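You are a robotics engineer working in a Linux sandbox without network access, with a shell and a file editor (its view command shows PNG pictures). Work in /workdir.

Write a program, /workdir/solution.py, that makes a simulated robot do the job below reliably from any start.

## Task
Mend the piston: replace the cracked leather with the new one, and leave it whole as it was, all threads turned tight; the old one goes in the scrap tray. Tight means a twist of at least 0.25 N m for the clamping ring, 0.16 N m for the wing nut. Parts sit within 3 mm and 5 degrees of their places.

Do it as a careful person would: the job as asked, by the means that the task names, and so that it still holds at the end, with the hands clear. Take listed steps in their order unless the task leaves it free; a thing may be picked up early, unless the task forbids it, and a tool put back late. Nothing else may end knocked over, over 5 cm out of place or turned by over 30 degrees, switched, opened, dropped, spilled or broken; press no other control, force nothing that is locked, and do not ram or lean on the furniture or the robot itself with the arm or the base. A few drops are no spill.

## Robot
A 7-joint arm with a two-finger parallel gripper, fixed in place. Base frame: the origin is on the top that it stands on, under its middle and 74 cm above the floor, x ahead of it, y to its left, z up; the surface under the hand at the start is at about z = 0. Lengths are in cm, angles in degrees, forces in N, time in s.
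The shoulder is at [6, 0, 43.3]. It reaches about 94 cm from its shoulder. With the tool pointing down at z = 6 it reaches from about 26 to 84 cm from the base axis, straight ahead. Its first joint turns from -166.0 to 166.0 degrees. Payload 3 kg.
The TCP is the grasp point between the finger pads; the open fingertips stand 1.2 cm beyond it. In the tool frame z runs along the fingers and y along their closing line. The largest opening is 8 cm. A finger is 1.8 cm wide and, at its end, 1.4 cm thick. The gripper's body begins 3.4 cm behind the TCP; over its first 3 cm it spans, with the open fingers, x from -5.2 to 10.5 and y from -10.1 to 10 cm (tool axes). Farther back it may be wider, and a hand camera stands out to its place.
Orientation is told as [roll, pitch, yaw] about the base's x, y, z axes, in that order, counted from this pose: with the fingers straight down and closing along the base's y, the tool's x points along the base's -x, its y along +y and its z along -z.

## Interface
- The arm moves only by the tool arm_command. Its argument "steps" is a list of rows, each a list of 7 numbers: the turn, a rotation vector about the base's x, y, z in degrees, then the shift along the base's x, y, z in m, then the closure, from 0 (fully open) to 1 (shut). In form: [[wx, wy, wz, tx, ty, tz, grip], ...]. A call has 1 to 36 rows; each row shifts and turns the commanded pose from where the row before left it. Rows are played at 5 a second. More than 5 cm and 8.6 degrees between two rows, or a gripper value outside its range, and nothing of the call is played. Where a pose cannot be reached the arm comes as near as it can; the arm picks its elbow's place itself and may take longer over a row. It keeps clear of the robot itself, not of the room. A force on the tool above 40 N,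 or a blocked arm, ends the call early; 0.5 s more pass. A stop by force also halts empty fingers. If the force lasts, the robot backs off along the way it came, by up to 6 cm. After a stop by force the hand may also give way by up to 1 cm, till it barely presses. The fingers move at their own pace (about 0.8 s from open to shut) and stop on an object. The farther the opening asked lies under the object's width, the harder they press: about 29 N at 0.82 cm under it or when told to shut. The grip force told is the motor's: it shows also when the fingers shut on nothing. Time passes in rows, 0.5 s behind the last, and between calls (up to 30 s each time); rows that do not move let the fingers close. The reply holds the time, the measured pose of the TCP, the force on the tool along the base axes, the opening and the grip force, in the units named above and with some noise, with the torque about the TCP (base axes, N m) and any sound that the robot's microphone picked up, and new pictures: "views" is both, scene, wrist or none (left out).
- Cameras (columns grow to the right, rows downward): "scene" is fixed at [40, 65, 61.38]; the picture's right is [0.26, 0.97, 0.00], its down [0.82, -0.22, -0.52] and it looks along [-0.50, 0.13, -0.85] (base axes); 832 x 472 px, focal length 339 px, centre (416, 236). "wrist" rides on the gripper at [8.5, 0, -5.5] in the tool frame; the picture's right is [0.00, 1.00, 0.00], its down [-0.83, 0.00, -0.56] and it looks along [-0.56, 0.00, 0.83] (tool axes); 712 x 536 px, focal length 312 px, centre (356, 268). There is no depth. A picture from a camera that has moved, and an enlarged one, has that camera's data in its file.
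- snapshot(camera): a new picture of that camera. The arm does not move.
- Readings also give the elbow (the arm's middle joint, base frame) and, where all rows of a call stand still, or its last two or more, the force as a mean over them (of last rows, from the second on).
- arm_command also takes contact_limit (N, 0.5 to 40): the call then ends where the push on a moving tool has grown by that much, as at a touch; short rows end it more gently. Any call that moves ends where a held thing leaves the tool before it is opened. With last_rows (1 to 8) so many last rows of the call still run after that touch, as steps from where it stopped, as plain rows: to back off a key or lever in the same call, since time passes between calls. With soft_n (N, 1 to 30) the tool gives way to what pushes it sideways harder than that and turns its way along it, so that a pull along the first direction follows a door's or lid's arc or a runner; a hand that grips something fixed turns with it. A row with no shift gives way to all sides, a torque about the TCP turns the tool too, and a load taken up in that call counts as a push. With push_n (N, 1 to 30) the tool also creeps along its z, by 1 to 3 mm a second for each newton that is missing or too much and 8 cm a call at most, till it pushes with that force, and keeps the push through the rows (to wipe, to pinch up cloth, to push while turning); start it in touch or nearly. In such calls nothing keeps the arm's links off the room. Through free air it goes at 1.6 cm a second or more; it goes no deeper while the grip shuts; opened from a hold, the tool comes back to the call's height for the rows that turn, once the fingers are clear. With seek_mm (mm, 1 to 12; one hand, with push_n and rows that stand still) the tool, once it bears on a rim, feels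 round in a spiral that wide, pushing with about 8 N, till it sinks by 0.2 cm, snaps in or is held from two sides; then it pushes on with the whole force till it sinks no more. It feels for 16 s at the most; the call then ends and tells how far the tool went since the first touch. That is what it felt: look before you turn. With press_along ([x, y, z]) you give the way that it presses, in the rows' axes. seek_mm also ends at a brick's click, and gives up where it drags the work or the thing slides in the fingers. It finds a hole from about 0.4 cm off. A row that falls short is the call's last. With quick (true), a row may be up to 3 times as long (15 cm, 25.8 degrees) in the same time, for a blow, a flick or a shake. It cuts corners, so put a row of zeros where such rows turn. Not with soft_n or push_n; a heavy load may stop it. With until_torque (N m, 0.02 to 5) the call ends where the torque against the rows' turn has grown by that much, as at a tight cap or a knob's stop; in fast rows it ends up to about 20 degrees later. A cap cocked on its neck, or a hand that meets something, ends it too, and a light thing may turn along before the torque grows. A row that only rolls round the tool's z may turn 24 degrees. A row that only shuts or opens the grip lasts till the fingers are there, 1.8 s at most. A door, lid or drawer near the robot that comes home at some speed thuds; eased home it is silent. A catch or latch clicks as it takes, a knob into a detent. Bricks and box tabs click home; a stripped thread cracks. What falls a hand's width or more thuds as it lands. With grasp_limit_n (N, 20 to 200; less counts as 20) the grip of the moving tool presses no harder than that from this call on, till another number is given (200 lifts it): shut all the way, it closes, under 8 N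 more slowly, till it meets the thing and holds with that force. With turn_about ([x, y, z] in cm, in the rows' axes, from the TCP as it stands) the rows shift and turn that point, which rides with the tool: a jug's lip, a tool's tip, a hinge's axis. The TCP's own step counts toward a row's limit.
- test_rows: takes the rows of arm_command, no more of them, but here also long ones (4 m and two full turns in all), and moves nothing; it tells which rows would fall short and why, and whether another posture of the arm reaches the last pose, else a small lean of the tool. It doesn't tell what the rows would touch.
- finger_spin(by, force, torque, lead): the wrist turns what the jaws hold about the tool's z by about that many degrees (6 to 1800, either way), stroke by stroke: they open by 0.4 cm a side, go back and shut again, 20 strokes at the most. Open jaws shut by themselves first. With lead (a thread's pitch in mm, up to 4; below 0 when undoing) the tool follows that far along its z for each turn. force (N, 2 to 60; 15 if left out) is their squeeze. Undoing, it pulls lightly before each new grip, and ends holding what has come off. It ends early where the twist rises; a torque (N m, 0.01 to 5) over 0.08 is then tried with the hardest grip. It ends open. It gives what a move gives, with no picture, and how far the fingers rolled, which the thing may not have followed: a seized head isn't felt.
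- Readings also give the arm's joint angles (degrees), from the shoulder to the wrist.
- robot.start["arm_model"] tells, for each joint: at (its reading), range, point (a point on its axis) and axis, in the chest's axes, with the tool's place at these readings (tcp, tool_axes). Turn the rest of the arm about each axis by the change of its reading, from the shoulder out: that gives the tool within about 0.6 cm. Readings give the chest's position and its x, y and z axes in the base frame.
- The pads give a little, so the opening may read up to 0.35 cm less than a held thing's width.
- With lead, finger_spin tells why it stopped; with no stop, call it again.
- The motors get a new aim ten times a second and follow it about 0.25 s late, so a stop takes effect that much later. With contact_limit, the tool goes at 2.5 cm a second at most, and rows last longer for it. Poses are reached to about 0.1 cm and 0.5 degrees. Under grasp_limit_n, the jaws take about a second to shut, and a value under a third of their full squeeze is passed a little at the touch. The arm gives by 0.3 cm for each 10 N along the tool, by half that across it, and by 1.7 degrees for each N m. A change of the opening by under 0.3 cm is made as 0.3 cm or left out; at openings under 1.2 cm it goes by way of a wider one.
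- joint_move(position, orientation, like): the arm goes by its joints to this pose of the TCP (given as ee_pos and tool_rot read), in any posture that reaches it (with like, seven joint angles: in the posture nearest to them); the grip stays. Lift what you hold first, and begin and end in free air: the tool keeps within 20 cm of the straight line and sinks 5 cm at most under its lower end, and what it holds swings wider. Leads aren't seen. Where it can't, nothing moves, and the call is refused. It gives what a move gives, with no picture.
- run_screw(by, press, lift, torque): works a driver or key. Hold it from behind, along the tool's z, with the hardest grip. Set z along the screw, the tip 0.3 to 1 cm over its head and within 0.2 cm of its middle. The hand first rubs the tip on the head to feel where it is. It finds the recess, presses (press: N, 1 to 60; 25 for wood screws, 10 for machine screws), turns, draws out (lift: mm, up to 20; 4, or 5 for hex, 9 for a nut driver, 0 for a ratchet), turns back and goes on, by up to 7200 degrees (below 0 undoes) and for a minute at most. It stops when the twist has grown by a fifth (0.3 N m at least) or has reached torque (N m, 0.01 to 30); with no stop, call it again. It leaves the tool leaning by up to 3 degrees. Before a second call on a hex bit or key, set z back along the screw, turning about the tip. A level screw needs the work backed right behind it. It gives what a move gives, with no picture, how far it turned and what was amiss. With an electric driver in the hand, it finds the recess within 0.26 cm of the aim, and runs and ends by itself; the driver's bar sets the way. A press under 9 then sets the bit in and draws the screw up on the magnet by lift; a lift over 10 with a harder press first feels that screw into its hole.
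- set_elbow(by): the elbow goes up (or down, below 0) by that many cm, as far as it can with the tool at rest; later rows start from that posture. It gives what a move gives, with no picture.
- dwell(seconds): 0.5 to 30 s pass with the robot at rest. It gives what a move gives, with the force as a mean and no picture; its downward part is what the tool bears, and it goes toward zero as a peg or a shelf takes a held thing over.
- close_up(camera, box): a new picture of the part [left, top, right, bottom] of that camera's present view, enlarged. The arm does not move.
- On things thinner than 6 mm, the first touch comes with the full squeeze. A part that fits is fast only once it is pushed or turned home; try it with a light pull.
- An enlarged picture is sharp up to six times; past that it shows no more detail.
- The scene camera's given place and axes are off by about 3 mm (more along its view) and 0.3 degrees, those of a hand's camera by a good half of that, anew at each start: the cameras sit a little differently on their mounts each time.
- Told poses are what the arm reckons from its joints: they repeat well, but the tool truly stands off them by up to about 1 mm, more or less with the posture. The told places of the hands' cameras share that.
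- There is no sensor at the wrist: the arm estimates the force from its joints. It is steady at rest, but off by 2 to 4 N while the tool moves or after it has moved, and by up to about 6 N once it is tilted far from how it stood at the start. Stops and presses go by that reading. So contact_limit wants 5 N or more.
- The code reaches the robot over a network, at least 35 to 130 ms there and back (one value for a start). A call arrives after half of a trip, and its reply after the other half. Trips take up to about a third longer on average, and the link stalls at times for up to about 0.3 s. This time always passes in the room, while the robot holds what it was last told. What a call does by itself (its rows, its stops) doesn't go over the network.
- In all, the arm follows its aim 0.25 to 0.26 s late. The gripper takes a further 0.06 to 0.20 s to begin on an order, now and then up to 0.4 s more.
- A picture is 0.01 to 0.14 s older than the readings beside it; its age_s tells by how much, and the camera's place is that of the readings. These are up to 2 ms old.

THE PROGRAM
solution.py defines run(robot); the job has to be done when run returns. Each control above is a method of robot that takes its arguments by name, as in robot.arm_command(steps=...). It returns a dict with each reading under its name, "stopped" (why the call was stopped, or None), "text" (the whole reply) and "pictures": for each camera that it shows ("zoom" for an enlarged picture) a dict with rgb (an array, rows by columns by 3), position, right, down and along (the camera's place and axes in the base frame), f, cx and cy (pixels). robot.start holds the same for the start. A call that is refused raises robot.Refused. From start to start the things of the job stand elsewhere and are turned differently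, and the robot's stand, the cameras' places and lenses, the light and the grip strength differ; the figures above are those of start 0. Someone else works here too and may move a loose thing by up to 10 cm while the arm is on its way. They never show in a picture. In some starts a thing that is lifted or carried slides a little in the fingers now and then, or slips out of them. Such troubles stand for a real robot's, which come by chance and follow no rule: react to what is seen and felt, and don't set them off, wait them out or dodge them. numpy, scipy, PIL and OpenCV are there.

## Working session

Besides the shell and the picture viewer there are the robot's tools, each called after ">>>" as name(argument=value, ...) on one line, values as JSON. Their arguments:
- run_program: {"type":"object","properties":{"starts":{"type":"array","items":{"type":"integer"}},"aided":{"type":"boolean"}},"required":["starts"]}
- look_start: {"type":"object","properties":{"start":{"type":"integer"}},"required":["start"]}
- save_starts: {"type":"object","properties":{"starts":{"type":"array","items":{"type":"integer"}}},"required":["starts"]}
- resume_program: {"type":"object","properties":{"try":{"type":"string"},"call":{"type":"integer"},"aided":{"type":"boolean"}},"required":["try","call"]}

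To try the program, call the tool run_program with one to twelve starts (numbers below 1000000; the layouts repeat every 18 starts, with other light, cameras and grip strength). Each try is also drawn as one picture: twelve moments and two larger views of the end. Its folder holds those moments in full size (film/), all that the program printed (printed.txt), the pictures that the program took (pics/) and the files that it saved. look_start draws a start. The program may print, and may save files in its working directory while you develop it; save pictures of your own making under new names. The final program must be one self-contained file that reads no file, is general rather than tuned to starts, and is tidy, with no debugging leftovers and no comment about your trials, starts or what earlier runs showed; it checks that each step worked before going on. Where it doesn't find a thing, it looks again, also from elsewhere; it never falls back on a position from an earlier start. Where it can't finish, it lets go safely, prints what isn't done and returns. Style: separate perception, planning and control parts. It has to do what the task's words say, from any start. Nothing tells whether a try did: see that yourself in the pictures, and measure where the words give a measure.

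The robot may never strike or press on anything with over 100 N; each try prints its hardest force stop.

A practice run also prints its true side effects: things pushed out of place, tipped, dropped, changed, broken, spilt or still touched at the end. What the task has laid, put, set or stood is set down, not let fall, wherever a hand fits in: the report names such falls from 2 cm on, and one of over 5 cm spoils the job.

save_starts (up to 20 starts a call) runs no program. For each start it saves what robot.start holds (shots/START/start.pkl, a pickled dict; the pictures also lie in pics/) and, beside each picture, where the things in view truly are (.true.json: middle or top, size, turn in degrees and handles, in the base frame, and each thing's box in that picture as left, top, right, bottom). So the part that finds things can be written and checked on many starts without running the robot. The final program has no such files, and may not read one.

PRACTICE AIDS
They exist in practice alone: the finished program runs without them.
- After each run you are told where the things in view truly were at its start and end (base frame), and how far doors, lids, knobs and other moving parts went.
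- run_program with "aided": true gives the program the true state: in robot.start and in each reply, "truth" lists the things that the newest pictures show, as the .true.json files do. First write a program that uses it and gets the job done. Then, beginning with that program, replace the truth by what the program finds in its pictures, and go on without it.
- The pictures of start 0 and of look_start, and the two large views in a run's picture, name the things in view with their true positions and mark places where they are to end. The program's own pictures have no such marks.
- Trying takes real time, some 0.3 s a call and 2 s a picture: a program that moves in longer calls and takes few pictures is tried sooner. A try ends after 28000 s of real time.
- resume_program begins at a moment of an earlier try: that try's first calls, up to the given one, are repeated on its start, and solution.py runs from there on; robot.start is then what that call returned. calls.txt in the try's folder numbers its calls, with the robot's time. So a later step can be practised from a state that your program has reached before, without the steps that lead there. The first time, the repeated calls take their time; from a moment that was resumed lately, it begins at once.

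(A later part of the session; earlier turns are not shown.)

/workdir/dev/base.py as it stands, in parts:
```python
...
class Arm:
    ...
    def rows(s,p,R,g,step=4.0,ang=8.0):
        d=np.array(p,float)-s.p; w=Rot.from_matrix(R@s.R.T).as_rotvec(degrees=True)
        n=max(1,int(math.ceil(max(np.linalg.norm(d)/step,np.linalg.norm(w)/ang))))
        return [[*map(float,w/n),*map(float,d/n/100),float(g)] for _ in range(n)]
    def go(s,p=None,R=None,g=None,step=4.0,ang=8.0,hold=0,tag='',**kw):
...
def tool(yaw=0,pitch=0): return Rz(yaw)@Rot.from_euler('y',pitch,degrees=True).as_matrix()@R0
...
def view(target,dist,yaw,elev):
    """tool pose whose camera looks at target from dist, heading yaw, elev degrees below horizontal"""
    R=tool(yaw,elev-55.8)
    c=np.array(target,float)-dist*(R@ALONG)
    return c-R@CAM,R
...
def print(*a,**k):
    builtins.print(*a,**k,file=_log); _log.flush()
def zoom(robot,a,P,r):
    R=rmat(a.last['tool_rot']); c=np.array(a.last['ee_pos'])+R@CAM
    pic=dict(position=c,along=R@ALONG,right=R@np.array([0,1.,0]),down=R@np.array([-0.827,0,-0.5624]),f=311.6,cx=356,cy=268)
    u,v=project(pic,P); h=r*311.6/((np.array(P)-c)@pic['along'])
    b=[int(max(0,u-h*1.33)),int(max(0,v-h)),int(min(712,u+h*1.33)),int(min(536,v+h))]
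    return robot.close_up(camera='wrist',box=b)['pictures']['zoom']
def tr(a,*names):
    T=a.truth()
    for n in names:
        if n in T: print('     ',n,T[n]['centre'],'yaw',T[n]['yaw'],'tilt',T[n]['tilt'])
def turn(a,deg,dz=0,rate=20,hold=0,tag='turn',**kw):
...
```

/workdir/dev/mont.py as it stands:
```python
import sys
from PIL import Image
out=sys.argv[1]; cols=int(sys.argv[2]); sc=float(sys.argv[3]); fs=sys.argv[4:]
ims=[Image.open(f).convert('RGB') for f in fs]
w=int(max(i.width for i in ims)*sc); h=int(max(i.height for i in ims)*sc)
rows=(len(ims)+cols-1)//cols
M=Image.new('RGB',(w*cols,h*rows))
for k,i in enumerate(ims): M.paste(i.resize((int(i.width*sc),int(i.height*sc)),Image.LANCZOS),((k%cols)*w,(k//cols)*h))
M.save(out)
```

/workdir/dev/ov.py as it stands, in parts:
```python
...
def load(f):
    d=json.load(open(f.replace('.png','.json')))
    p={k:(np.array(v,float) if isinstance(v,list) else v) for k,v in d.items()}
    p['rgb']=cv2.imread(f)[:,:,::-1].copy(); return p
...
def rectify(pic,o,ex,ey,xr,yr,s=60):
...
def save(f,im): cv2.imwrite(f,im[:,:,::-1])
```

```bash
cd /workdir/runs/004_start5; grep -v "^back\|^open\|^return\|chest\|elbow" log.txt | cut -c1-200
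```

```text
 t 1.9 [39.96, 23.01, 31.97] [0.0, 0.0, 0.0] F [-1.4, 0.2, 0.6] M [-0.03, 0.0, 0.06] w 8.0 0.0  
 t 3.5 [51.98, 23.0, 19.99] [0.0, 0.2, 0.0] F [-1.3, 0.7, 0.2] M [-0.09, 0.0, 0.16] w 6.4 0.1  
 t 4.8 [51.98, 23.05, 13.16] [0.0, 0.0, 0.0] F [-0.2, 0.1, -0.2] M [0.0, 0.14, 0.0] w 6.4 0.0  
grip t 6.6 [51.97, 23.01, 13.16] [0.0, 0.0, 0.0] F [-0.4, -1.3, 0.1] M [-0.05, 0.1, -0.01] w 1.94 34.9  
turn t 7.8 [51.96, 23.01, 13.16] [-0.1, 0.0, 2.6] F [-1.6, -0.8, -0.6] M [0.1, 0.03, -0.14] w 1.94 34.9  
turn t 9.0 [51.96, 23.01, 13.17] [-0.1, 0.0, 5.8] F [0.0, 0.6, -1.1] M [-0.15, 0.1, -0.25] w 1.94 35.4  
turn t 10.1 [51.96, 23.0, 13.17] [-0.1, 0.0, 8.5] F [-1.8, 0.2, 0.7] M [0.04, 0.01, -0.2] w 1.94 34.9  
turn t 11.3 [51.96, 23.0, 13.17] [0.0, 0.0, 11.4] F [-1.4, -1.5, 0.1] M [0.1, 0.01, -0.19] w 1.94 34.9  
turn t 12.5 [51.96, 23.0, 13.17] [0.0, 0.0, 14.8] F [-0.9, -0.7, 0.9] M [0.07, -0.02, -0.18] w 1.94 34.8  
turn t 13.6 [51.95, 23.0, 13.17] [0.0, 0.0, 17.9] F [-0.9, 0.3, 0.5] M [0.04, 0.01, -0.12] w 1.94 35.0  
turn t 16.4 [52.05, 23.0, 13.25] [0.2, 0.1, -179.6] F [2.0, -2.3, 0.2] M [-0.01, -0.16, -0.05] w 1.94 34.7  
      wing nut [52.0, 23.0, 13.1] yaw 179.0 tilt 0
pull t 17.8 [52.05, 23.0, 13.25] [0.4, 0.1, -179.6] F [4.0, -1.5, -5.2] M [-0.09, -0.17, -0.08] w 1.94 34.9  
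t: 17.8
ee_pos: [52.05, 23.0, 13.25]
tool_rot: [0.4, 0.1, -179.6]
contact_force: [4.0, -1.5, -5.2]
mean force: [4.05, -1.43, -5.24]
moment: [-0.09, -0.17, -0.08]
gripper_width: 1.94
grasp_force: 34.9
joint angles: [1.3, 30.6, 21.6, 131.1, -29.8, 22.9, -132.5]
joints allow a turn about the tool's z of: [310.0, -100.0]
grip t 24.5 [51.98, 23.01, 13.28] [0.1, 0.3, 0.0] F [-0.6, -1.7, 0.2] M [0.15, 0.08, 0.0] w 1.94 35.1  
turn t 27.2 [52.04, 23.02, 13.37] [0.0, 0.2, -179.9] F [0.9, -1.3, -0.9] M [0.11, 0.23, 0.08] w 1.94 35.3  
      wing nut [52.0, 23.0, 13.2] yaw -1.0 tilt 0
pull t 28.6 [52.04, 23.01, 13.37] [0.0, 0.2, 179.9] F [5.5, 1.3, -7.3] M [0.13, 0.2, 0.06] w 1.94 35.5  
grip t 34.5 [51.97, 23.01, 13.36] [-0.1, -0.2, -0.1] F [-1.0, -0.7, 0.0] M [0.13, 0.06, 0.15] w 1.94 35.1  
turn t 37.3 [52.06, 23.03, 13.43] [0.0, 0.3, -179.8] F [3.7, -2.7, 0.2] M [-0.01, 0.22, 0.09] w 1.94 34.9  
      wing nut [52.0, 23.0, 13.2] yaw 179.0 tilt 0
pull t 38.6 [52.06, 23.02, 13.43] [0.0, 0.3, -179.7] F [4.7, 0.0, -5.6] M [-0.03, 0.13, 0.06] w 1.94 34.5  
grip t 44.9 [51.97, 23.01, 13.4] [0.0, -0.1, -0.2] F [2.6, 0.1, -0.2] M [0.11, 0.11, 0.04] w 1.94 35.3  
turn t 48.5 [52.02, 23.03, 13.47] [0.0, 0.1, -180.0] F [-0.4, 0.1, -0.2] M [0.03, 0.16, 0.04] w 1.94 34.9  
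      wing nut [52.0, 23.0, 13.3] yaw 0.0 tilt 0
pull t 49.8 [52.02, 23.03, 13.48] [0.0, 0.1, -180.0] F [2.3, 1.6, -8.1] M [0.03, 0.09, 0.05] w 1.94 35.3  
grip t 56.7 [51.97, 23.02, 13.52] [0.1, 0.0, -0.1] F [-1.5, -1.6, -0.5] M [-0.08, -0.06, 0.06] w 1.94 35.4  
turn t 59.4 [52.04, 23.01, 13.61] [0.0, 0.2, -179.6] F [1.8, -1.6, -0.1] M [0.05, 0.09, 0.05] w 1.94 34.4  
      wing nut [52.0, 23.0, 13.4] yaw -180.0 tilt 0
pull t 60.8 [52.04, 23.01, 13.61] [0.0, 0.2, -179.6] F [3.8, -0.9, -5.4] M [0.05, 0.04, 0.04] w 1.94 35.1  
t: 60.8
ee_pos: [52.04, 23.01, 13.61]
tool_rot: [0.0, 0.2, -179.6]
contact_force: [3.8, -0.9, -5.4]
mean force: [3.78, -0.88, -5.33]
moment: [0.05, 0.04, 0.04]
gripper_width: 1.94
grasp_force: 35.1
joint angles: [0.4, 30.1, 22.4, 131.5, -29.7, 22.9, -132.6]
joints allow a turn about the tool's z of: [310.0, -100.0]
grip t 66.7 [51.98, 23.01, 13.6] [-0.2, -0.2, -0.2] F [-2.0, -2.5, 0.9] M [-0.14, -0.16, 0.16] w 1.94 34.5  
turn t 69.5 [52.02, 23.02, 13.7] [-0.1, 0.0, -179.9] F [-1.0, 0.4, -0.8] M [-0.12, 0.1, 0.04] w 1.94 35.2  
      wing nut [52.0, 23.0, 13.5] yaw 0.0 tilt 0
pull t 70.8 [52.02, 23.02, 13.7] [-0.1, 0.0, -180.0] F [1.7, 1.9, -8.8] M [-0.1, 0.06, 0.06] w 1.94 35.3  
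grip t 76.9 [51.94, 23.02, 13.7] [0.0, -0.1, -0.1] F [-1.4, -1.0, 0.5] M [0.02, -0.01, 0.09] w 1.94 35.2  
turn t 79.7 [52.07, 23.03, 13.8] [0.1, 0.3, -179.7] F [3.1, -3.3, 0.0] M [-0.03, 0.09, 0.1] w 1.94 34.9  
      wing nut [52.0, 23.0, 13.5] yaw -179.0 tilt 0
pull t 81.1 [52.07, 23.04, 13.8] [0.1, 0.3, -179.6] F [4.9, -2.7, -5.2] M [-0.03, 0.07, 0.1] w 1.94 35.0  
grip t 88.0 [51.99, 23.01, 13.81] [0.0, 0.1, -0.2] F [-0.8, -4.1, 0.3] M [0.13, 0.06, 0.04] w 1.94 35.2  
turn t 90.8 [52.0, 23.02, 13.85] [0.1, 0.1, -180.0] F [-1.5, -1.3, -0.3] M [0.12, -0.04, 0.01] w 1.94 35.0  
      wing nut [52.0, 23.0, 13.6] yaw 1.0 tilt 0
pull t 92.1 [52.0, 23.02, 13.85] [0.1, 0.1, 180.0] F [0.8, 0.1, -9.3] M [0.14, -0.1, -0.01] w 1.94 35.2  
grip t 98.7 [51.94, 23.01, 13.84] [0.0, 0.1, -0.1] F [-1.1, -0.5, 0.5] M [-0.1, 0.0, 0.03] w 1.94 35.1  
turn t 101.5 [52.07, 23.01, 13.94] [-0.1, 0.2, -179.8] F [4.3, -2.2, -0.5] M [-0.02, 0.1, 0.02] w 1.94 35.1  
      wing nut [52.0, 23.0, 13.7] yaw -179.0 tilt 0
pull t 102.8 [52.07, 23.01, 13.94] [0.0, 0.1, -179.6] F [6.5, -1.1, -5.4] M [0.06, 0.1, 0.09] w 1.94 35.2  
t: 102.8
ee_pos: [52.07, 23.01, 13.94]
tool_rot: [0.0, 0.1, -179.6]
contact_force: [6.5, -1.1, -5.4]
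mean force: [6.53, -1.13, -5.53]
moment: [0.06, 0.1, 0.09]
gripper_width: 1.94
grasp_force: 35.2
joint angles: [-0.5, 29.8, 23.4, 131.5, -29.8, 23.5, -132.6]
joints allow a turn about the tool's z of: [310.0, -100.0]
grip t 109.5 [51.98, 22.99, 14.0] [0.0, 0.0, -0.1] F [-1.4, -1.8, -1.1] M [0.08, -0.05, 0.04] w 1.94 35.1  
turn t 112.3 [52.04, 23.03, 14.05] [0.2, 0.3, -179.4] F [2.0, -2.7, -0.9] M [0.1, -0.07, 0.02] w 1.94 35.2  
      wing nut [52.0, 23.0, 13.8] yaw 2.0 tilt 0
pull t 113.7 [52.04, 23.02, 14.05] [0.1, 0.3, -179.4] F [3.0, 0.1, -6.3] M [0.13, -0.09, 0.02] w 1.94 34.7  
grip t 120.0 [51.93, 23.02, 14.03] [0.2, -0.1, 0.0] F [0.4, -1.8, 0.1] M [0.18, 0.12, 0.01] w 1.94 35.2  
turn t 122.8 [52.07, 23.01, 14.11] [0.1, 0.2, -179.7] F [2.8, -1.9, -0.5] M [0.04, 0.01, 0.16] w 1.94 35.1  
      wing nut [52.0, 23.0, 13.8] yaw -179.0 tilt 0
pull t 124.1 [52.07, 23.01, 14.11] [0.1, 0.2, -179.8] F [4.7, -1.2, -5.8] M [0.08, -0.04, 0.14] w 1.94 35.3  
grip t 130.4 [51.98, 23.0, 14.1] [0.1, 0.0, -0.2] F [-0.1, 0.9, -1.0] M [0.0, 0.12, 0.1] w 1.94 34.9  
turn t 133.2 [51.98, 23.03, 14.29] [0.2, 0.1, -179.9] F [0.9, -0.2, -0.7] M [0.08, 0.05, 0.0] w 1.94 35.3  
      wing nut [52.0, 23.0, 14.0] yaw 1.0 tilt 0
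pull t 134.6 [51.99, 23.01, 14.47] [0.2, 0.0, -180.0] F [-0.9, -0.3, -0.7] M [-0.03, 0.07, -0.03] w 1.94 34.5  
free 11
 t 136.8 [51.91, 23.08, 17.45] [0.2, 0.0, -180.0] F [-0.5, -0.7, -0.7] M [0.08, 0.03, 0.02] w 1.94 34.9  
      wing nut [51.9, 23.0, 17.2] yaw 1.0 tilt 0
```

```bash
cd /workdir; cat > dev/e4.py <<'EOF'
def park(a,xy,z,name):
    a.go([*a.p[:2],19]); a.go([*xy,19]); a.go([*xy,z+1]); a.go([*xy,z-0.3],step=0.3,contact_limit=5,hold=1,tag='down')
    tr(a,name)
    a.go(g=0.1,hold=1); a.go([*xy,19]); tr(a,name)
def side(robot,a,P,z,r):
    p,R=view(P+[0,0,9.5],20,90,8); a.go([*p[:2],25],R); a.go(p,R,hold=2)
    zoom(robot,a,P+[0,0,z],r); a.go([*p[:2],25])
def run(robot):
    a=Arm(robot); a.g=1
    P=np.array([52,23,0.])
    turn(a,-180)
    park(a,(40,5),1.4,'wing nut')
    side(robot,a,P,11,3)
    a.go(P+[0,0,19],tool(0),g=0.1)
    a.go(P+[0,0,11.2],hold=2); a.go(g=1,hold=2,grasp_limit_n=30,tag='weight')
    zoom(robot,a,a.p,3.5)
    a.go(P+[0,0,16],contact_limit=8); zoom(robot,a,a.p-[0,0,1],3.5)
    park(a,(48,5),1.5,'valve weight')
    a.go(P+[0,0,19],tool(0),g=0.0)
    a.go(P+[0,0,11],hold=2)
    a.go(P+[0,0,9],step=0.1,contact_limit=5,tag='palm')
    a.go(hold=3)
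    zoom(robot,a,P+[0,0,11],4.5)
    a.go(P+[0,0,10.5],hold=2); a.go(g=1,hold=2,grasp_limit_n=20,tag='rubber')
    zoom(robot,a,a.p,3.5)
    a.go(P+[0,0,16],contact_limit=8); zoom(robot,a,a.p-[0,0,1],3.5)
    park(a,(56,5),1.3,'valve rubber')
    side(robot,a,P,10,4.5)
    a.go(P+[0,0,19],tool(0),g=0.0)
    zoom(robot,a,P+[0,0,10],4.5)
EOF
cat dev/base.py dev/e4.py > solution.py; tail -4 runs/004_start5/calls.txt
```

```text
78 134.6 s arm_command
79 134.7 s close_up
80 136.8 s arm_command
81 137.0 s close_up
```

>>> resume_program(try="004_start5", call=80, aided=true)

```text
start 5: the program ran to its end; ended at 204 s after 45 calls; force stops 0; side effects: none; picture: runs/005_start5/film.png
truly, at the start (base frame, cm): new leather middle [66.3, 19.7, 0.9], turned -71.0 degrees; valve rubber middle [52.0, 23.0, 9.4], turned 0.0 degrees; valve weight middle [52.0, 23.0, 10.4], turned 0.0 degrees; clamping ring middle [52.0, 23.0, 7.8], turned 0.0 degrees; wing nut middle [52.0, 23.0, 13.0], turned 0.0 degrees; cracked leather middle [52.0, 23.0, 6.9], turned 0.0 degrees; pist scrap top [86.0, 20.5, 0.4], turned 1.0 degrees; leaflet middle [37.6, 45.7, 13.3], turned -8.0 degrees; parts rest middle [25.0, 20.0, 1.1], turned 0.0 degrees
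truly, at the end (base frame, cm): new leather middle [66.3, 19.7, 0.9], turned -71.0 degrees; valve rubber middle [56.0, 5.0, 0.3], turned 0.0 degrees; valve weight middle [48.1, 5.0, 0.8], turned 0.0 degrees; clamping ring middle [52.0, 23.0, 7.8], turned 0.0 degrees; wing nut middle [40.0, 4.9, 1.2], turned -179.0 degrees; cracked leather middle [52.0, 23.0, 6.9], turned 0.0 degrees; pist scrap top [86.0, 20.5, 0.4], turned 1.0 degrees; leaflet middle [37.6, 45.7, 13.3], turned -8.0 degrees; parts rest middle [25.0, 20.0, 1.1], turned 0.0 degrees; scrap tray middle [86.0, 20.5, 1.3], turned 1.0 degrees
```

```bash
cd /workdir/runs/005_start5; grep -v "^ t" log.txt | cut -c1-200; cd pics; ls *zoom.png; python3 - <<'EOF'
import sys,glob; sys.path.insert(0,'/workdir/dev')
from ov import *
fs=sorted(glob.glob('*zoom.png'))[-8:]
a=rectify(load(fs[0]),[52,23,0],[1,0,0],[0,0,1],(-3,3),(7,14),s=100)
b=rectify(load(fs[6]),[52,23,0],[1,0,0],[0,0,1],(-3,3),(7,14),s=100)
save('/workdir/pics/m2.png',np.hstack([a,b]))
import os; os.system('python3 /workdir/dev/mont.py /workdir/pics/m.png 3 0.7 '+' '.join(fs[1:6]+fs[7:]))
EOF
```

```text
turn t 139.4 [52.0, 22.99, 17.5] [0.0, -0.1, 0.5] F [-0.6, -0.2, -1.0] M [0.01, 0.02, 0.09] w 1.94 35.0  
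down t 145.2 [40.04, 4.95, 1.49] [0.0, -0.1, 0.0] F [-0.6, -1.0, -1.0] M [0.07, 0.12, 0.13] w 1.94 35.4 STOP stopped in row 6: the force on the tool changed by as much as was asked; the commanded pose
      wing nut [40.0, 4.9, 1.2] yaw -179.0 tilt 0
      wing nut [40.0, 4.9, 1.2] yaw -179.0 tilt 0
weight t 161.1 [51.94, 22.97, 11.16] [0.2, -0.1, 0.2] F [-0.1, -0.6, -0.7] M [0.02, 0.15, 0.05] w 3.97 28.5  
down t 169.6 [47.99, 5.0, 1.48] [0.2, -0.2, 0.2] F [-0.8, -0.1, -0.3] M [-0.02, -0.1, 0.01] w 3.97 28.0 STOP stopped in row 6: the force on the tool changed by as much as was asked; the commanded pose
      valve weight [48.1, 5.0, 0.8] yaw 0.0 tilt 0
      valve weight [48.1, 5.0, 0.8] yaw 0.0 tilt 0
palm t 178.6 [51.92, 22.99, 9.99] [0.0, -0.1, 0.1] F [-0.5, -0.5, 0.5] M [-0.04, 0.03, 0.05] w 7.97 0.1 STOP stopped in row 12: the force on the tool changed by as much as was asked; the commanded pos
rubber t 183.8 [52.06, 23.05, 10.45] [0.0, -0.1, 0.0] F [-0.4, -0.2, -0.3] M [0.02, 0.05, -0.02] w 5.26 17.5  
down t 192.3 [56.04, 5.07, 1.27] [0.0, 0.0, 0.1] F [-0.1, 0.3, 0.5] M [-0.05, 0.1, 0.12] w 5.25 20.5 STOP stopped in row 6: the force on the tool changed by as much as was asked; the commanded pose no
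      valve rubber [56.0, 5.0, 0.3] yaw 0.0 tilt 0
      valve rubber [56.0, 5.0, 0.3] yaw 0.0 tilt 0
114_zoom.png
120_zoom.png
122_zoom.png
135_zoom.png
138_zoom.png
140_zoom.png
150_zoom.png
154_zoom.png
```

View /workdir/pics/m.png

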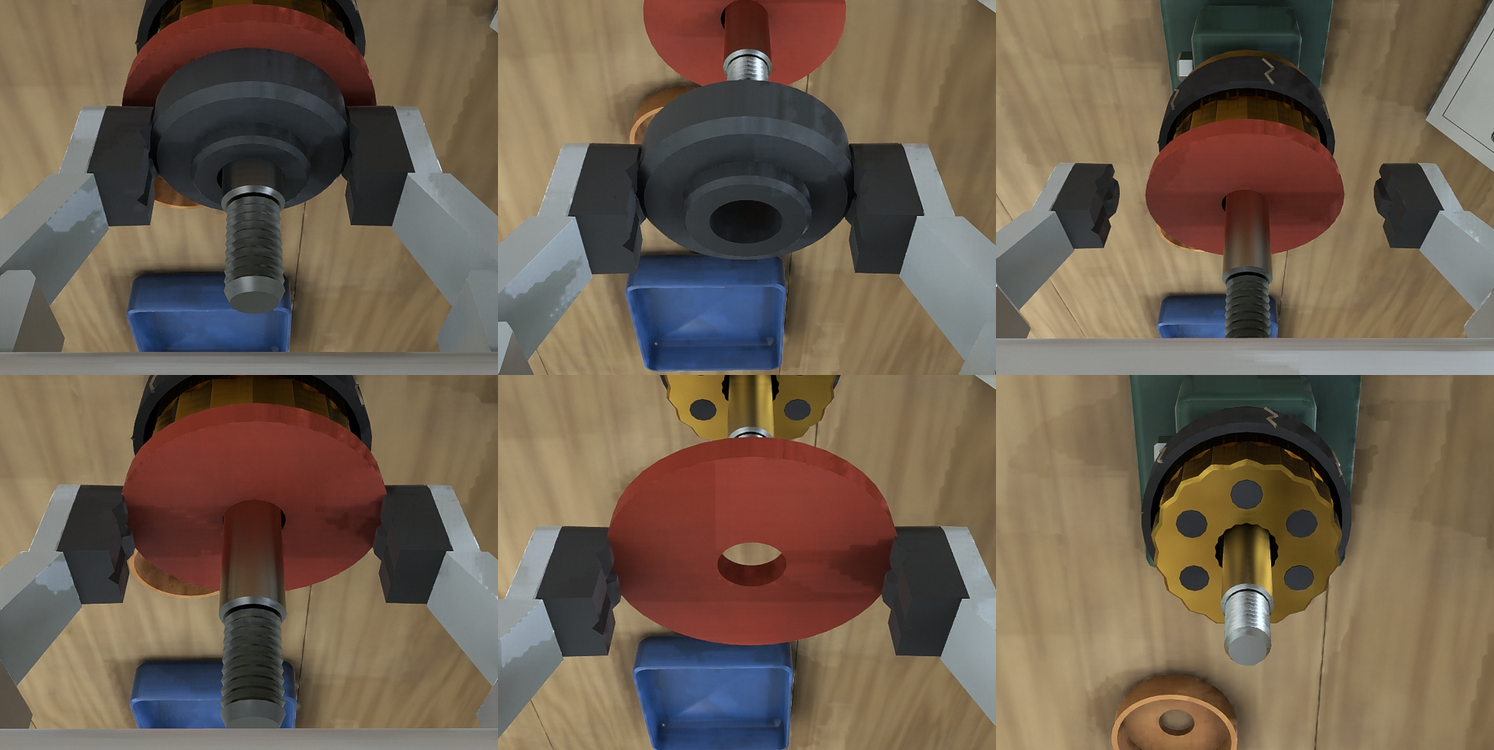

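View /workdir/pics/m2.png

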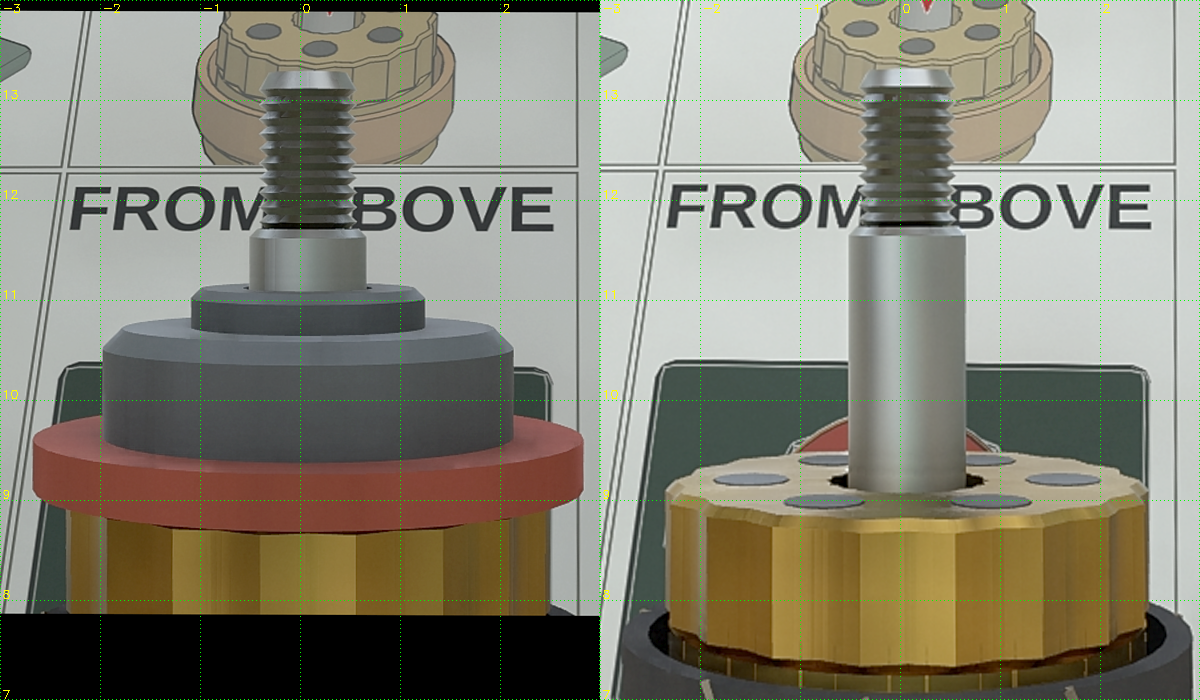

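```bash
cd /workdir; cat >> dev/base.py <<'EOF'
def park(a,xy,z,name):
    a.go([*a.p[:2],19]); a.go([*xy,19]); a.go([*xy,z+1]); a.go([*xy,z-0.5],step=0.3,contact_limit=5,hold=1,tag='down')
    tr(a,name)
    a.go(g=0.0,hold=1); a.go([*xy,19]); tr(a,name)
def side(robot,a,P,z,r):
    p,R=view(P+[0,0,9.5],20,90,8); a.go([*p[:2],25],R); a.go(p,R,hold=2)
    zoom(robot,a,P+[0,0,z],r); a.go([*p[:2],25])
EOF
cat > dev/e5.py <<'EOF'
def run(robot):
    a=Arm(robot); a.g=0.1
    P=np.array([52,23,0.])
    a.go(P+[0,0,11],tool(0))
    a.go(P+[0,0,10.08],hold=2)
    for k in range(24):
        a.go(g=1,hold=2,grasp_limit_n=50,tag='grip')
        if k==0:
            zoom(robot,a,P+[0,0,9],3.5)
            for i in range(6): turn(a,2,hold=2)
            turn(a,168,0.1,hold=2)
        else: turn(a,180,0.1,hold=2)
        tr(a,'clamping ring')
        f0=a.last['contact_force'][2]; z0=a.last['ee_pos'][2]
        a.go(a.p+[0,0,0.3],hold=3,tag='pull')
        f1=a.last['contact_force'][2]; z1=a.last['ee_pos'][2]
        if z1-z0>0.12:
            print('free',k); break
        a.go(a.p-[0,0,0.3],tag='back')
        a.go(g=0.15,tag='open')
        turn(a,-180,-0.1,tag='return')
    zoom(robot,a,a.p,3.5)
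    a.go(P+[0,0,16],contact_limit=8,hold=2,tag='lift')
    tr(a,'clamping ring')
    zoom(robot,a,a.p-[0,0,2],4)
EOF
cat dev/base.py dev/e5.py > solution.py; tail -2 runs/005_start5/calls.txt
```

```text
124 204.4 s arm_command
125 204.4 s close_up
```

>>> resume_program(try="005_start5", call=124, aided=true)

```text
start 5: the program ran to its end; ended at 296 s after 57 calls; force stops 0; side effects: pist ring is still touched; picture: runs/006_start5/film.png
truly, at the start (base frame, cm): new leather middle [66.3, 19.7, 0.9], turned -71.0 degrees; valve rubber middle [52.0, 23.0, 9.4], turned 0.0 degrees; valve weight middle [52.0, 23.0, 10.4], turned 0.0 degrees; clamping ring middle [52.0, 23.0, 7.8], turned 0.0 degrees; wing nut middle [52.0, 23.0, 13.0], turned 0.0 degrees; cracked leather middle [52.0, 23.0, 6.9], turned 0.0 degrees; pist scrap top [86.0, 20.5, 0.4], turned 1.0 degrees; leaflet middle [37.6, 45.7, 13.3], turned -8.0 degrees; parts rest middle [25.0, 20.0, 1.1], turned 0.0 degrees
truly, at the end (base frame, cm): new leather middle [66.3, 19.7, 0.9], turned -71.0 degrees; valve rubber middle [56.0, 5.0, 0.3], turned 0.0 degrees; valve weight middle [48.1, 5.0, 0.8], turned 0.0 degrees; clamping ring middle [52.0, 23.0, 14.4], turned 6.0 degrees; wing nut middle [40.0, 4.9, 1.2], turned -179.0 degrees; cracked leather middle [52.0, 23.0, 6.9], turned 0.0 degrees; pist scrap top [86.0, 20.5, 0.4], turned 1.0 degrees; leaflet middle [37.6, 45.7, 13.3], turned -8.0 degrees; parts rest middle [25.0, 20.0, 1.1], turned 0.0 degrees; scrap tray middle [86.0, 20.5, 1.3], turned 1.0 degrees
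```

```bash
cd /workdir/runs/006_start5; grep -v "^back\|^open\|^return\|chest\|elbow" log.txt | cut -c1-200; tail -2 calls.txt
```

```text
 t 205.5 [51.96, 22.97, 10.92] [-0.1, 0.0, 0.3] F [0.3, -0.6, 0.2] M [0.04, 0.13, 0.08] w 7.25 0.0  
 t 206.7 [51.95, 23.01, 10.02] [-0.1, -0.1, 0.3] F [0.0, -0.3, 1.5] M [0.1, 0.13, 0.19] w 7.25 0.0  
grip t 208.8 [51.95, 23.0, 10.01] [-0.1, -0.1, 0.3] F [-0.3, -0.2, 2.3] M [-0.35, 0.13, 0.07] w 4.91 34.8  
turn t 210.0 [51.95, 23.0, 10.01] [-0.1, -0.1, 2.2] F [-0.2, -1.2, -0.3] M [0.55, 0.05, 0.15] w 4.91 35.3  
turn t 211.2 [51.95, 23.0, 10.01] [-0.1, -0.1, 4.4] F [-0.4, -0.7, 0.8] M [-0.48, 0.04, 0.0] w 4.91 34.9  
turn t 212.4 [51.95, 22.99, 10.01] [-0.1, -0.1, 6.2] F [0.2, -1.1, -0.5] M [0.45, 0.16, 0.27] w 4.91 35.0  
turn t 213.6 [51.95, 22.99, 10.01] [-0.1, -0.1, 8.3] F [-0.2, -0.9, 0.9] M [0.56, 0.09, -0.02] w 4.91 34.8  
turn t 214.7 [51.95, 22.99, 10.01] [-0.1, -0.1, 10.1] F [-1.1, -1.5, 2.4] M [-0.2, 0.06, -0.02] w 4.91 34.9  
turn t 215.9 [51.96, 22.99, 10.01] [-0.1, -0.1, 12.1] F [-1.1, -1.1, 1.9] M [-0.27, -0.02, 0.03] w 4.91 34.8  
turn t 218.7 [52.07, 23.02, 10.11] [0.0, 0.1, -179.2] F [3.6, -3.1, -0.6] M [0.5, 0.04, -0.03] w 4.91 34.7  
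      clamping ring [52.0, 23.0, 7.9] yaw -180.0 tilt 0
pull t 220.0 [52.07, 23.02, 10.12] [0.0, 0.2, -179.2] F [6.5, 0.8, -8.7] M [0.18, 0.04, 0.02] w 4.91 34.8  
grip t 226.2 [51.93, 23.01, 10.01] [0.0, 0.1, 0.2] F [-1.0, -0.7, 0.9] M [-0.34, 0.13, 0.01] w 4.91 35.1  
turn t 229.0 [52.06, 23.03, 10.12] [0.0, 0.1, -179.4] F [3.5, -2.0, -0.7] M [-0.45, -0.03, 0.06] w 4.91 35.0  
      clamping ring [52.0, 23.0, 8.0] yaw 0.0 tilt 0
pull t 230.4 [52.06, 23.03, 10.13] [0.1, 0.1, -179.4] F [6.1, -1.0, -8.9] M [-0.25, -0.07, 0.04] w 4.91 35.1  
grip t 236.7 [51.95, 23.02, 10.04] [0.0, 0.0, 0.2] F [-0.1, -0.5, -0.7] M [0.5, 0.09, 0.12] w 4.91 35.1  
turn t 239.4 [52.04, 23.04, 10.14] [0.0, 0.2, -179.3] F [3.2, -2.3, -0.7] M [0.0, -0.1, 0.08] w 4.91 34.6  
      clamping ring [52.0, 23.0, 8.1] yaw -179.0 tilt 0
pull t 240.8 [52.04, 23.04, 10.14] [0.0, 0.1, -179.3] F [4.5, 0.2, -6.1] M [0.03, -0.11, 0.04] w 4.91 35.0  
grip t 246.7 [51.92, 23.01, 9.99] [-0.1, -0.2, 0.3] F [0.8, 0.0, -0.7] M [0.0, 0.16, 0.05] w 4.93 34.5  
turn t 249.4 [52.09, 23.01, 10.1] [-0.1, 0.2, -179.2] F [3.1, -3.8, -0.1] M [0.08, -0.01, 0.01] w 4.93 35.0  
      clamping ring [52.0, 23.0, 8.2] yaw 2.0 tilt 0
pull t 250.8 [52.09, 23.01, 10.1] [-0.1, 0.1, -179.2] F [6.3, -3.3, -8.4] M [0.24, 0.01, -0.03] w 4.93 35.2  
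grip t 257.6 [51.98, 23.01, 10.04] [-0.1, -0.2, 0.3] F [-1.0, -1.6, -0.4] M [0.15, 0.03, 0.04] w 4.93 34.9  
turn t 260.4 [52.05, 23.02, 10.12] [-0.1, 0.4, -179.1] F [4.7, -3.3, -0.2] M [0.06, 0.11, 0.03] w 4.93 35.2  
      clamping ring [52.0, 23.0, 8.3] yaw -177.0 tilt 0
pull t 261.8 [52.05, 23.02, 10.13] [-0.1, 0.4, -179.1] F [7.0, -0.4, -8.0] M [0.06, 0.06, 0.0] w 4.93 35.4  
grip t 268.2 [51.94, 22.99, 10.01] [-0.2, -0.1, 0.3] F [0.3, -1.4, 0.6] M [0.06, 0.1, 0.08] w 4.93 34.6  
turn t 270.9 [52.06, 23.03, 10.13] [-0.1, 0.4, -179.0] F [2.6, -1.1, -0.9] M [-0.1, 0.01, 0.03] w 4.93 35.1  
      clamping ring [52.0, 23.0, 8.4] yaw 4.0 tilt 0
pull t 272.3 [52.06, 23.03, 10.14] [-0.1, 0.4, -179.0] F [5.7, 0.5, -8.6] M [-0.06, -0.06, -0.01] w 4.93 35.2  
grip t 278.1 [52.0, 23.01, 10.03] [-0.1, 0.1, 0.3] F [0.0, -0.6, 0.0] M [0.03, 0.05, 0.02] w 4.91 35.2  
turn t 280.9 [51.99, 23.02, 10.15] [-0.1, 0.2, -179.4] F [3.5, -1.2, 0.1] M [0.0, -0.03, -0.03] w 4.91 34.7  
      clamping ring [52.0, 23.0, 8.5] yaw -175.0 tilt 0
pull t 282.2 [51.99, 23.02, 10.16] [-0.1, 0.2, -179.4] F [5.2, -0.6, -5.0] M [-0.02, -0.1, -0.04] w 4.91 35.4  
grip t 288.9 [51.93, 23.0, 10.03] [0.2, -0.1, 0.2] F [-1.2, 0.2, -0.3] M [0.13, 0.02, -0.03] w 4.91 34.8  
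turn t 291.7 [52.03, 23.04, 10.15] [0.1, 0.4, -179.3] F [2.1, -2.3, -0.6] M [0.07, -0.01, -0.01] w 4.91 34.7  
      clamping ring [52.0, 23.0, 8.6] yaw 6.0 tilt 0
pull t 293.1 [52.04, 23.02, 10.33] [0.0, 0.5, -179.3] F [4.4, -1.3, -2.7] M [0.1, 0.14, 0.0] w 4.91 34.8  
free 7
lift t 296.4 [51.97, 23.04, 15.92] [0.1, 0.3, -179.8] F [-0.6, 0.0, -2.6] M [-0.12, -0.03, 0.0] w 4.91 34.9  
      clamping ring [52.0, 23.0, 14.4] yaw 6.0 tilt 4
180 296.4 s arm_command
181 296.4 s close_up
```

```bash
cd /workdir; cat > dev/e6.py <<'EOF'
def run(robot):
    a=Arm(robot); a.g=1
    P=np.array([52,23,0.])
    zoom(robot,a,a.p-[0,0,1],4)
    turn(a,-180)
    park(a,(64,5),2.8,'clamping ring')
    side(robot,a,P,9.5,4.5)
    a.go(P+[0,0,22],tool(90))
    R=tool(180,45)
    print(robot.test_rows(steps=a.rows(P+[0,0,20],R,0))['text'])
    a.go(P+[0,0,20],R,hold=1)
    zoom(robot,a,P+[0,0,8],5)
    G=P+[0,0,7.0]-0.3*R[:,2]
    a.go(G,contact_limit=6,hold=2,tag='at')
    zoom(robot,a,P+[0,0,7],4)
    a.go(g=1,hold=2,grasp_limit_n=20,tag='grip'); tr(a,'cracked leather')
    zoom(robot,a,P+[0,0,7],4)
    a.go(G+[0,0,9],contact_limit=8,hold=2,tag='lift'); tr(a,'cracked leather')
    zoom(robot,a,a.p,4)
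    T=np.array([86,20.5,0])
    print(robot.test_rows(steps=a.rows(T+[0,0,12],R,1))['text'])
    a.go(T+[0,0,12])
    robot.snapshot(camera='wrist')
    a.go(T+[0,0,1],contact_limit=5,hold=1,tag='tray'); tr(a,'cracked leather','scrap tray')
    zoom(robot,a,a.p,8)
    robot.close_up(camera='scene',box=[290,260,400,340])
    a.go(g=0.1,hold=1); tr(a,'cracked leather','scrap tray')
    a.go(T+[0,0,14])
    side(robot,a,P,9.5,4.5)
EOF
cat dev/base.py dev/e6.py > solution.py
```

```text
(no output)
```

>>> resume_program(try="006_start5", call=180, aided=true)

```text
start 5: the program ran to its end; ended at 349 s after 34 calls; force stops 0; side effects: none; picture: runs/007_start5/film.png
truly, at the start (base frame, cm): new leather middle [66.3, 19.7, 0.9], turned -71.0 degrees; valve rubber middle [52.0, 23.0, 9.4], turned 0.0 degrees; valve weight middle [52.0, 23.0, 10.4], turned 0.0 degrees; clamping ring middle [52.0, 23.0, 7.8], turned 0.0 degrees; wing nut middle [52.0, 23.0, 13.0], turned 0.0 degrees; cracked leather middle [52.0, 23.0, 6.9], turned 0.0 degrees; pist scrap top [86.0, 20.5, 0.4], turned 1.0 degrees; leaflet middle [37.6, 45.7, 13.3], turned -8.0 degrees; parts rest middle [25.0, 20.0, 1.1], turned 0.0 degrees
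truly, at the end (base frame, cm): new leather middle [66.3, 19.7, 0.9], turned -71.0 degrees; valve rubber middle [56.0, 5.0, 0.3], turned 0.0 degrees; valve weight middle [48.1, 5.0, 0.8], turned 0.0 degrees; clamping ring middle [64.0, 5.0, 1.4], turned -174.0 degrees; wing nut middle [40.0, 4.9, 1.2], turned -179.0 degrees; cracked leather middle [86.2, 20.2, 1.3], turned 0.0 degrees; pist scrap top [86.1, 20.3, 0.4], turned 1.0 degrees; parts rest middle [25.0, 20.0, 1.1], turned 0.0 degrees; leaflet middle [37.6, 45.7, 13.3], turned -8.0 degrees; scrap tray middle [86.1, 20.3, 1.3], turned 1.0 degrees
```

```bash
cd /workdir/runs/007_start5; grep -v "^ t" log.txt | cut -c1-250; tail -2 calls.txt; cd pics;  python3 - <<'EOF'
import sys,glob; sys.path.insert(0,'/workdir/dev')
from ov import *
fs=sorted(glob.glob('*zoom.png'))[-9:]; print(fs)
a=rectify(load(fs[1]),[52,23,0],[1,0,0],[0,0,1],(-3.2,3.2),(4,14),s=80)
b=rectify(load(fs[8]),[52,23,0],[1,0,0],[0,0,1],(-3.2,3.2),(4,14),s=80)
save('/workdir/pics/m2.png',np.hstack([a,b]))
import os; os.system('python3 /workdir/dev/mont.py /workdir/pics/m.png 3 0.65 '+' '.join(fs[:1]+fs[2:8]))
EOF
```

```text
turn t 298.8 [51.98, 22.99, 15.88] [-0.3, 0.1, 0.7] F [-0.9, 0.2, -2.7] M [0.0, -0.06, 0.08] w 4.91 34.9  
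down t 304.5 [63.99, 4.99, 3.08] [0.0, 0.2, 0.5] F [-1.1, -1.0, -2.2] M [0.18, 0.01, -0.12] w 4.91 34.9 STOP stopped in row 5: the force on the tool changed by as much as was asked; the commanded pose now lies on the row's line, as far along as the t
      clamping ring [64.0, 4.9, 1.5] yaw -174.0 tilt 3
      clamping ring [64.0, 5.0, 1.4] yaw -174.0 tilt 0
every row is in reach
at t 324.8 [51.77, 22.92, 7.19] [-0.7, 44.9, 179.2] F [0.9, -0.2, 1.3] M [-0.11, 0.39, 0.04] w 8.0 0.0  
grip t 327.2 [51.79, 22.95, 7.2] [-0.1, 45.2, 179.6] F [1.0, 0.2, 0.5] M [-0.15, 0.27, 0.09] w 5.63 17.7  
      cracked leather [52.0, 22.9, 6.9] yaw 0.0 tilt 0
lift t 331.9 [51.77, 22.9, 16.19] [-0.1, 45.2, 179.6] F [0.8, -0.3, 0.5] M [-0.09, 0.37, 0.02] w 5.63 18.0  
      cracked leather [52.0, 22.8, 15.9] yaw 0.0 tilt 0
every row is in reach
tray t 339.9 [85.96, 20.44, 2.56] [-0.5, 44.9, 179.7] F [0.7, -0.9, 1.2] M [-0.03, 0.36, 0.06] w 5.63 17.2 STOP stopped in row 3: the force on the tool changed by as much as was asked; the commanded pose now lies on the row's line, as far along as th
      cracked leather [86.2, 20.4, 2.2] yaw 0.0 tilt 1
      scrap tray [86.1, 20.5, 1.3] yaw 1.0 tilt 0
      cracked leather [86.2, 20.3, 1.3] yaw 0.0 tilt 0
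      scrap tray [86.1, 20.4, 1.3] yaw 1.0 tilt 0
213 348.0 s close_up
214 349.3 s arm_command
['221_zoom.png', '232_zoom.png', '237_zoom.png', '239_zoom.png', '242_zoom.png', '244_zoom.png', '249_zoom.png', '250_zoom.png', '256_zoom.png']
```

View /workdir/pics/m.png

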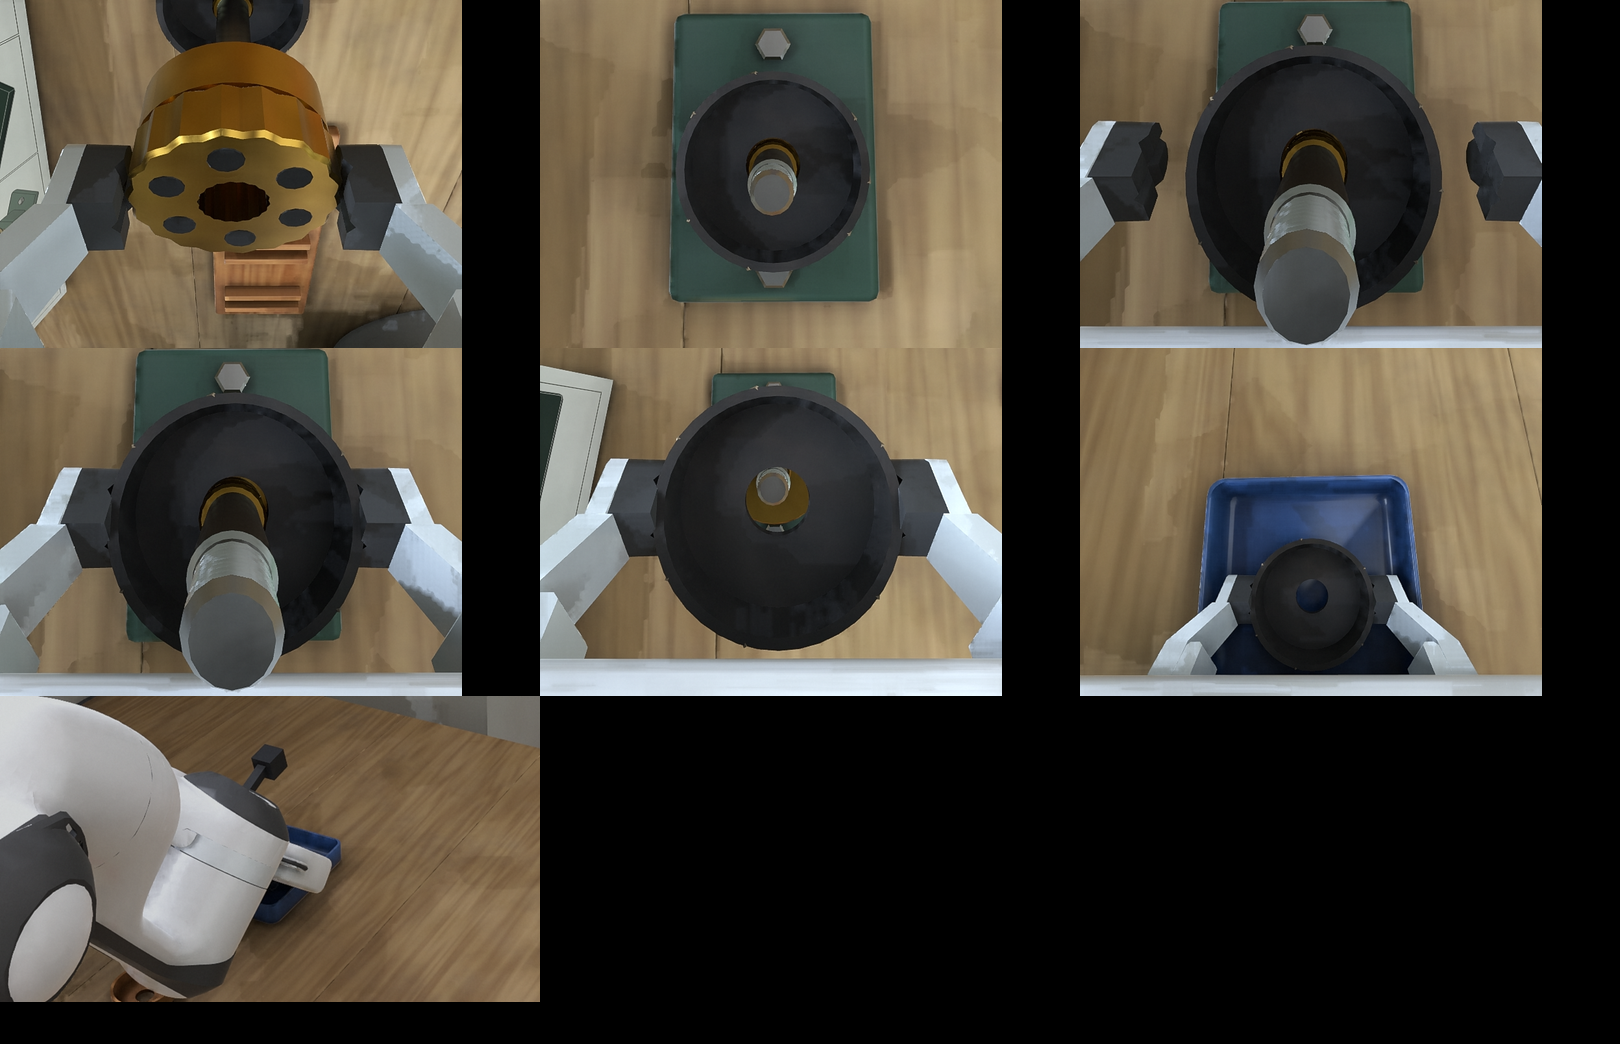

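View /workdir/pics/m2.png

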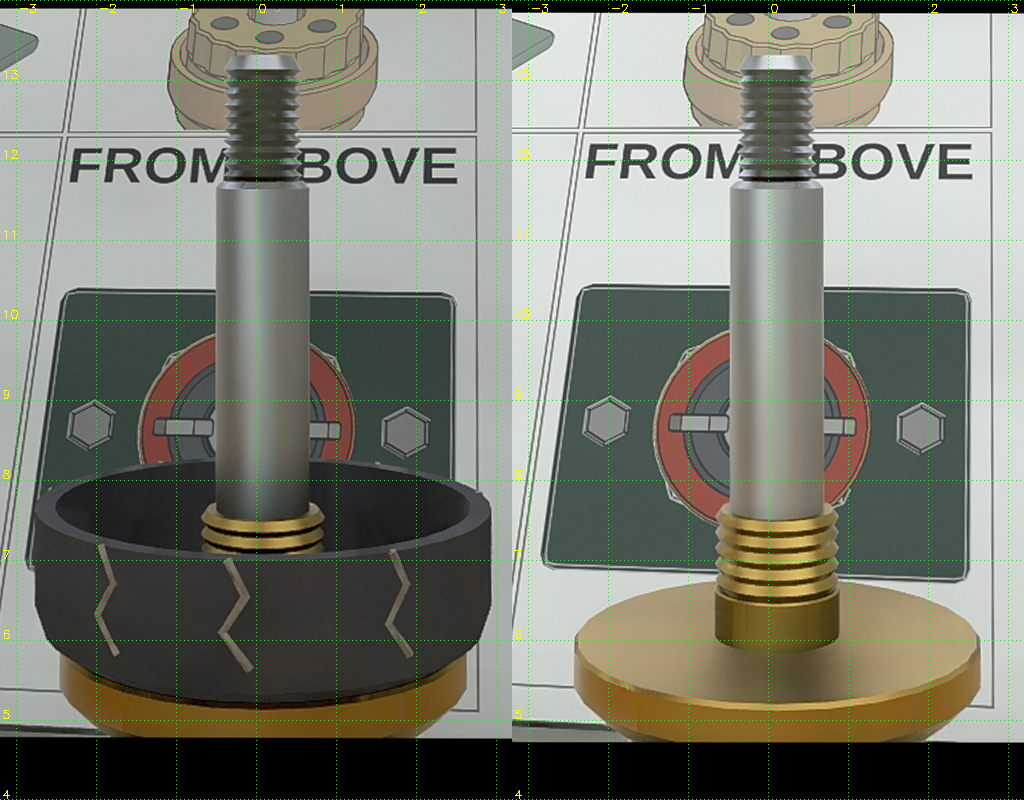

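```bash
cd /workdir; cat > dev/e7.py <<'EOF'
def run(robot):
    a=Arm(robot); a.g=0
    P=np.array([52,23,0.])
    a.go(P+[0,0,24],tool(0))
    for th in (25,32,40,50):
        R=tool(0,th)
        a.go(P+[3,0,20],R); a.go(P+[3,0,7.7],R,hold=1)
        a.go(P+[-2,0,7.7],step=0.1,contact_limit=5,hold=0,tag=f'palm {th}')
        print(a.last['joint angles'])
        a.go(a.p+[1,0,0]); a.go([*a.p[:2],20])
    # table probes with tilted hand
    for th in (30,40,50,60):
        R=tool(0,th)
        a.go([45,-8,15],R,g=0.25); a.go([45,-8,4],R,hold=1)
        a.go([45,-8,0],step=0.1,contact_limit=5,hold=0,tag=f'table {th}')
        a.go([*a.p[:2],15])
    N=np.array([66.3,19.7,0]); R=tool(-60,40)
    a.go([66.3,10,20],R,g=0); a.go(N+[0,0,12]); zoom(robot,a,N+[0,0,1],4)
    G=N+[0,0,1.25]-0.5*R[:,2]
    a.go(G+[0,0,1]);a.go(G,contact_limit=6,hold=1,tag='at'); print(a.last['joint angles'])
    a.go(g=1,hold=2,grasp_limit_n=30,tag='grip'); tr(a,'new leather')
    a.go(G+[0,0,16],hold=1); tr(a,'new leather'); zoom(robot,a,a.p,4)
    R=tool(0,40); G=P+[0,0,7.25]-0.5*R[:,2]
    a.go(G+[0,0,9],R,hold=2); tr(a,'new leather'); zoom(robot,a,a.p,4)
    a.go(G-[0,0,0.3],contact_limit=5,step=0.3,hold=1,tag='on'); tr(a,'new leather'); zoom(robot,a,a.p,4)
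    a.go(g=0.1,hold=1); tr(a,'new leather')
    a.go(G+[0,0,12]); tr(a,'new leather')
    a.go(P+[0,0,20],tool(0)); zoom(robot,a,P+[0,0,8],5)
EOF
cat dev/base.py dev/e7.py > solution.py
```

```text
(no output)
```

>>> resume_program(try="007_start5", call=214, aided=true)

```text
start 5: the program ran to its end; ended at 467 s after 54 calls; force stops 0; side effects: none; picture: runs/008_start5/film.png
truly, at the start (base frame, cm): new leather middle [66.3, 19.7, 0.9], turned -71.0 degrees; valve rubber middle [52.0, 23.0, 9.4], turned 0.0 degrees; valve weight middle [52.0, 23.0, 10.4], turned 0.0 degrees; clamping ring middle [52.0, 23.0, 7.8], turned 0.0 degrees; wing nut middle [52.0, 23.0, 13.0], turned 0.0 degrees; cracked leather middle [52.0, 23.0, 6.9], turned 0.0 degrees; pist scrap top [86.0, 20.5, 0.4], turned 1.0 degrees; leaflet middle [37.6, 45.7, 13.3], turned -8.0 degrees; parts rest middle [25.0, 20.0, 1.1], turned 0.0 degrees
truly, at the end (base frame, cm): new leather middle [52.0, 22.9, 6.9], turned -12.0 degrees; valve rubber middle [56.0, 5.0, 0.3], turned 0.0 degrees; valve weight middle [48.1, 5.0, 0.8], turned 0.0 degrees; clamping ring middle [64.0, 5.0, 1.4], turned -174.0 degrees; wing nut middle [40.0, 4.9, 1.2], turned -179.0 degrees; cracked leather middle [86.2, 20.2, 1.3], turned 0.0 degrees; pist scrap top [86.1, 20.3, 0.4], turned 1.0 degrees; leaflet middle [37.6, 45.7, 13.3], turned -8.0 degrees; parts rest middle [25.0, 20.0, 1.1], turned 0.0 degrees; scrap tray middle [86.1, 20.3, 1.3], turned 1.0 degrees
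```

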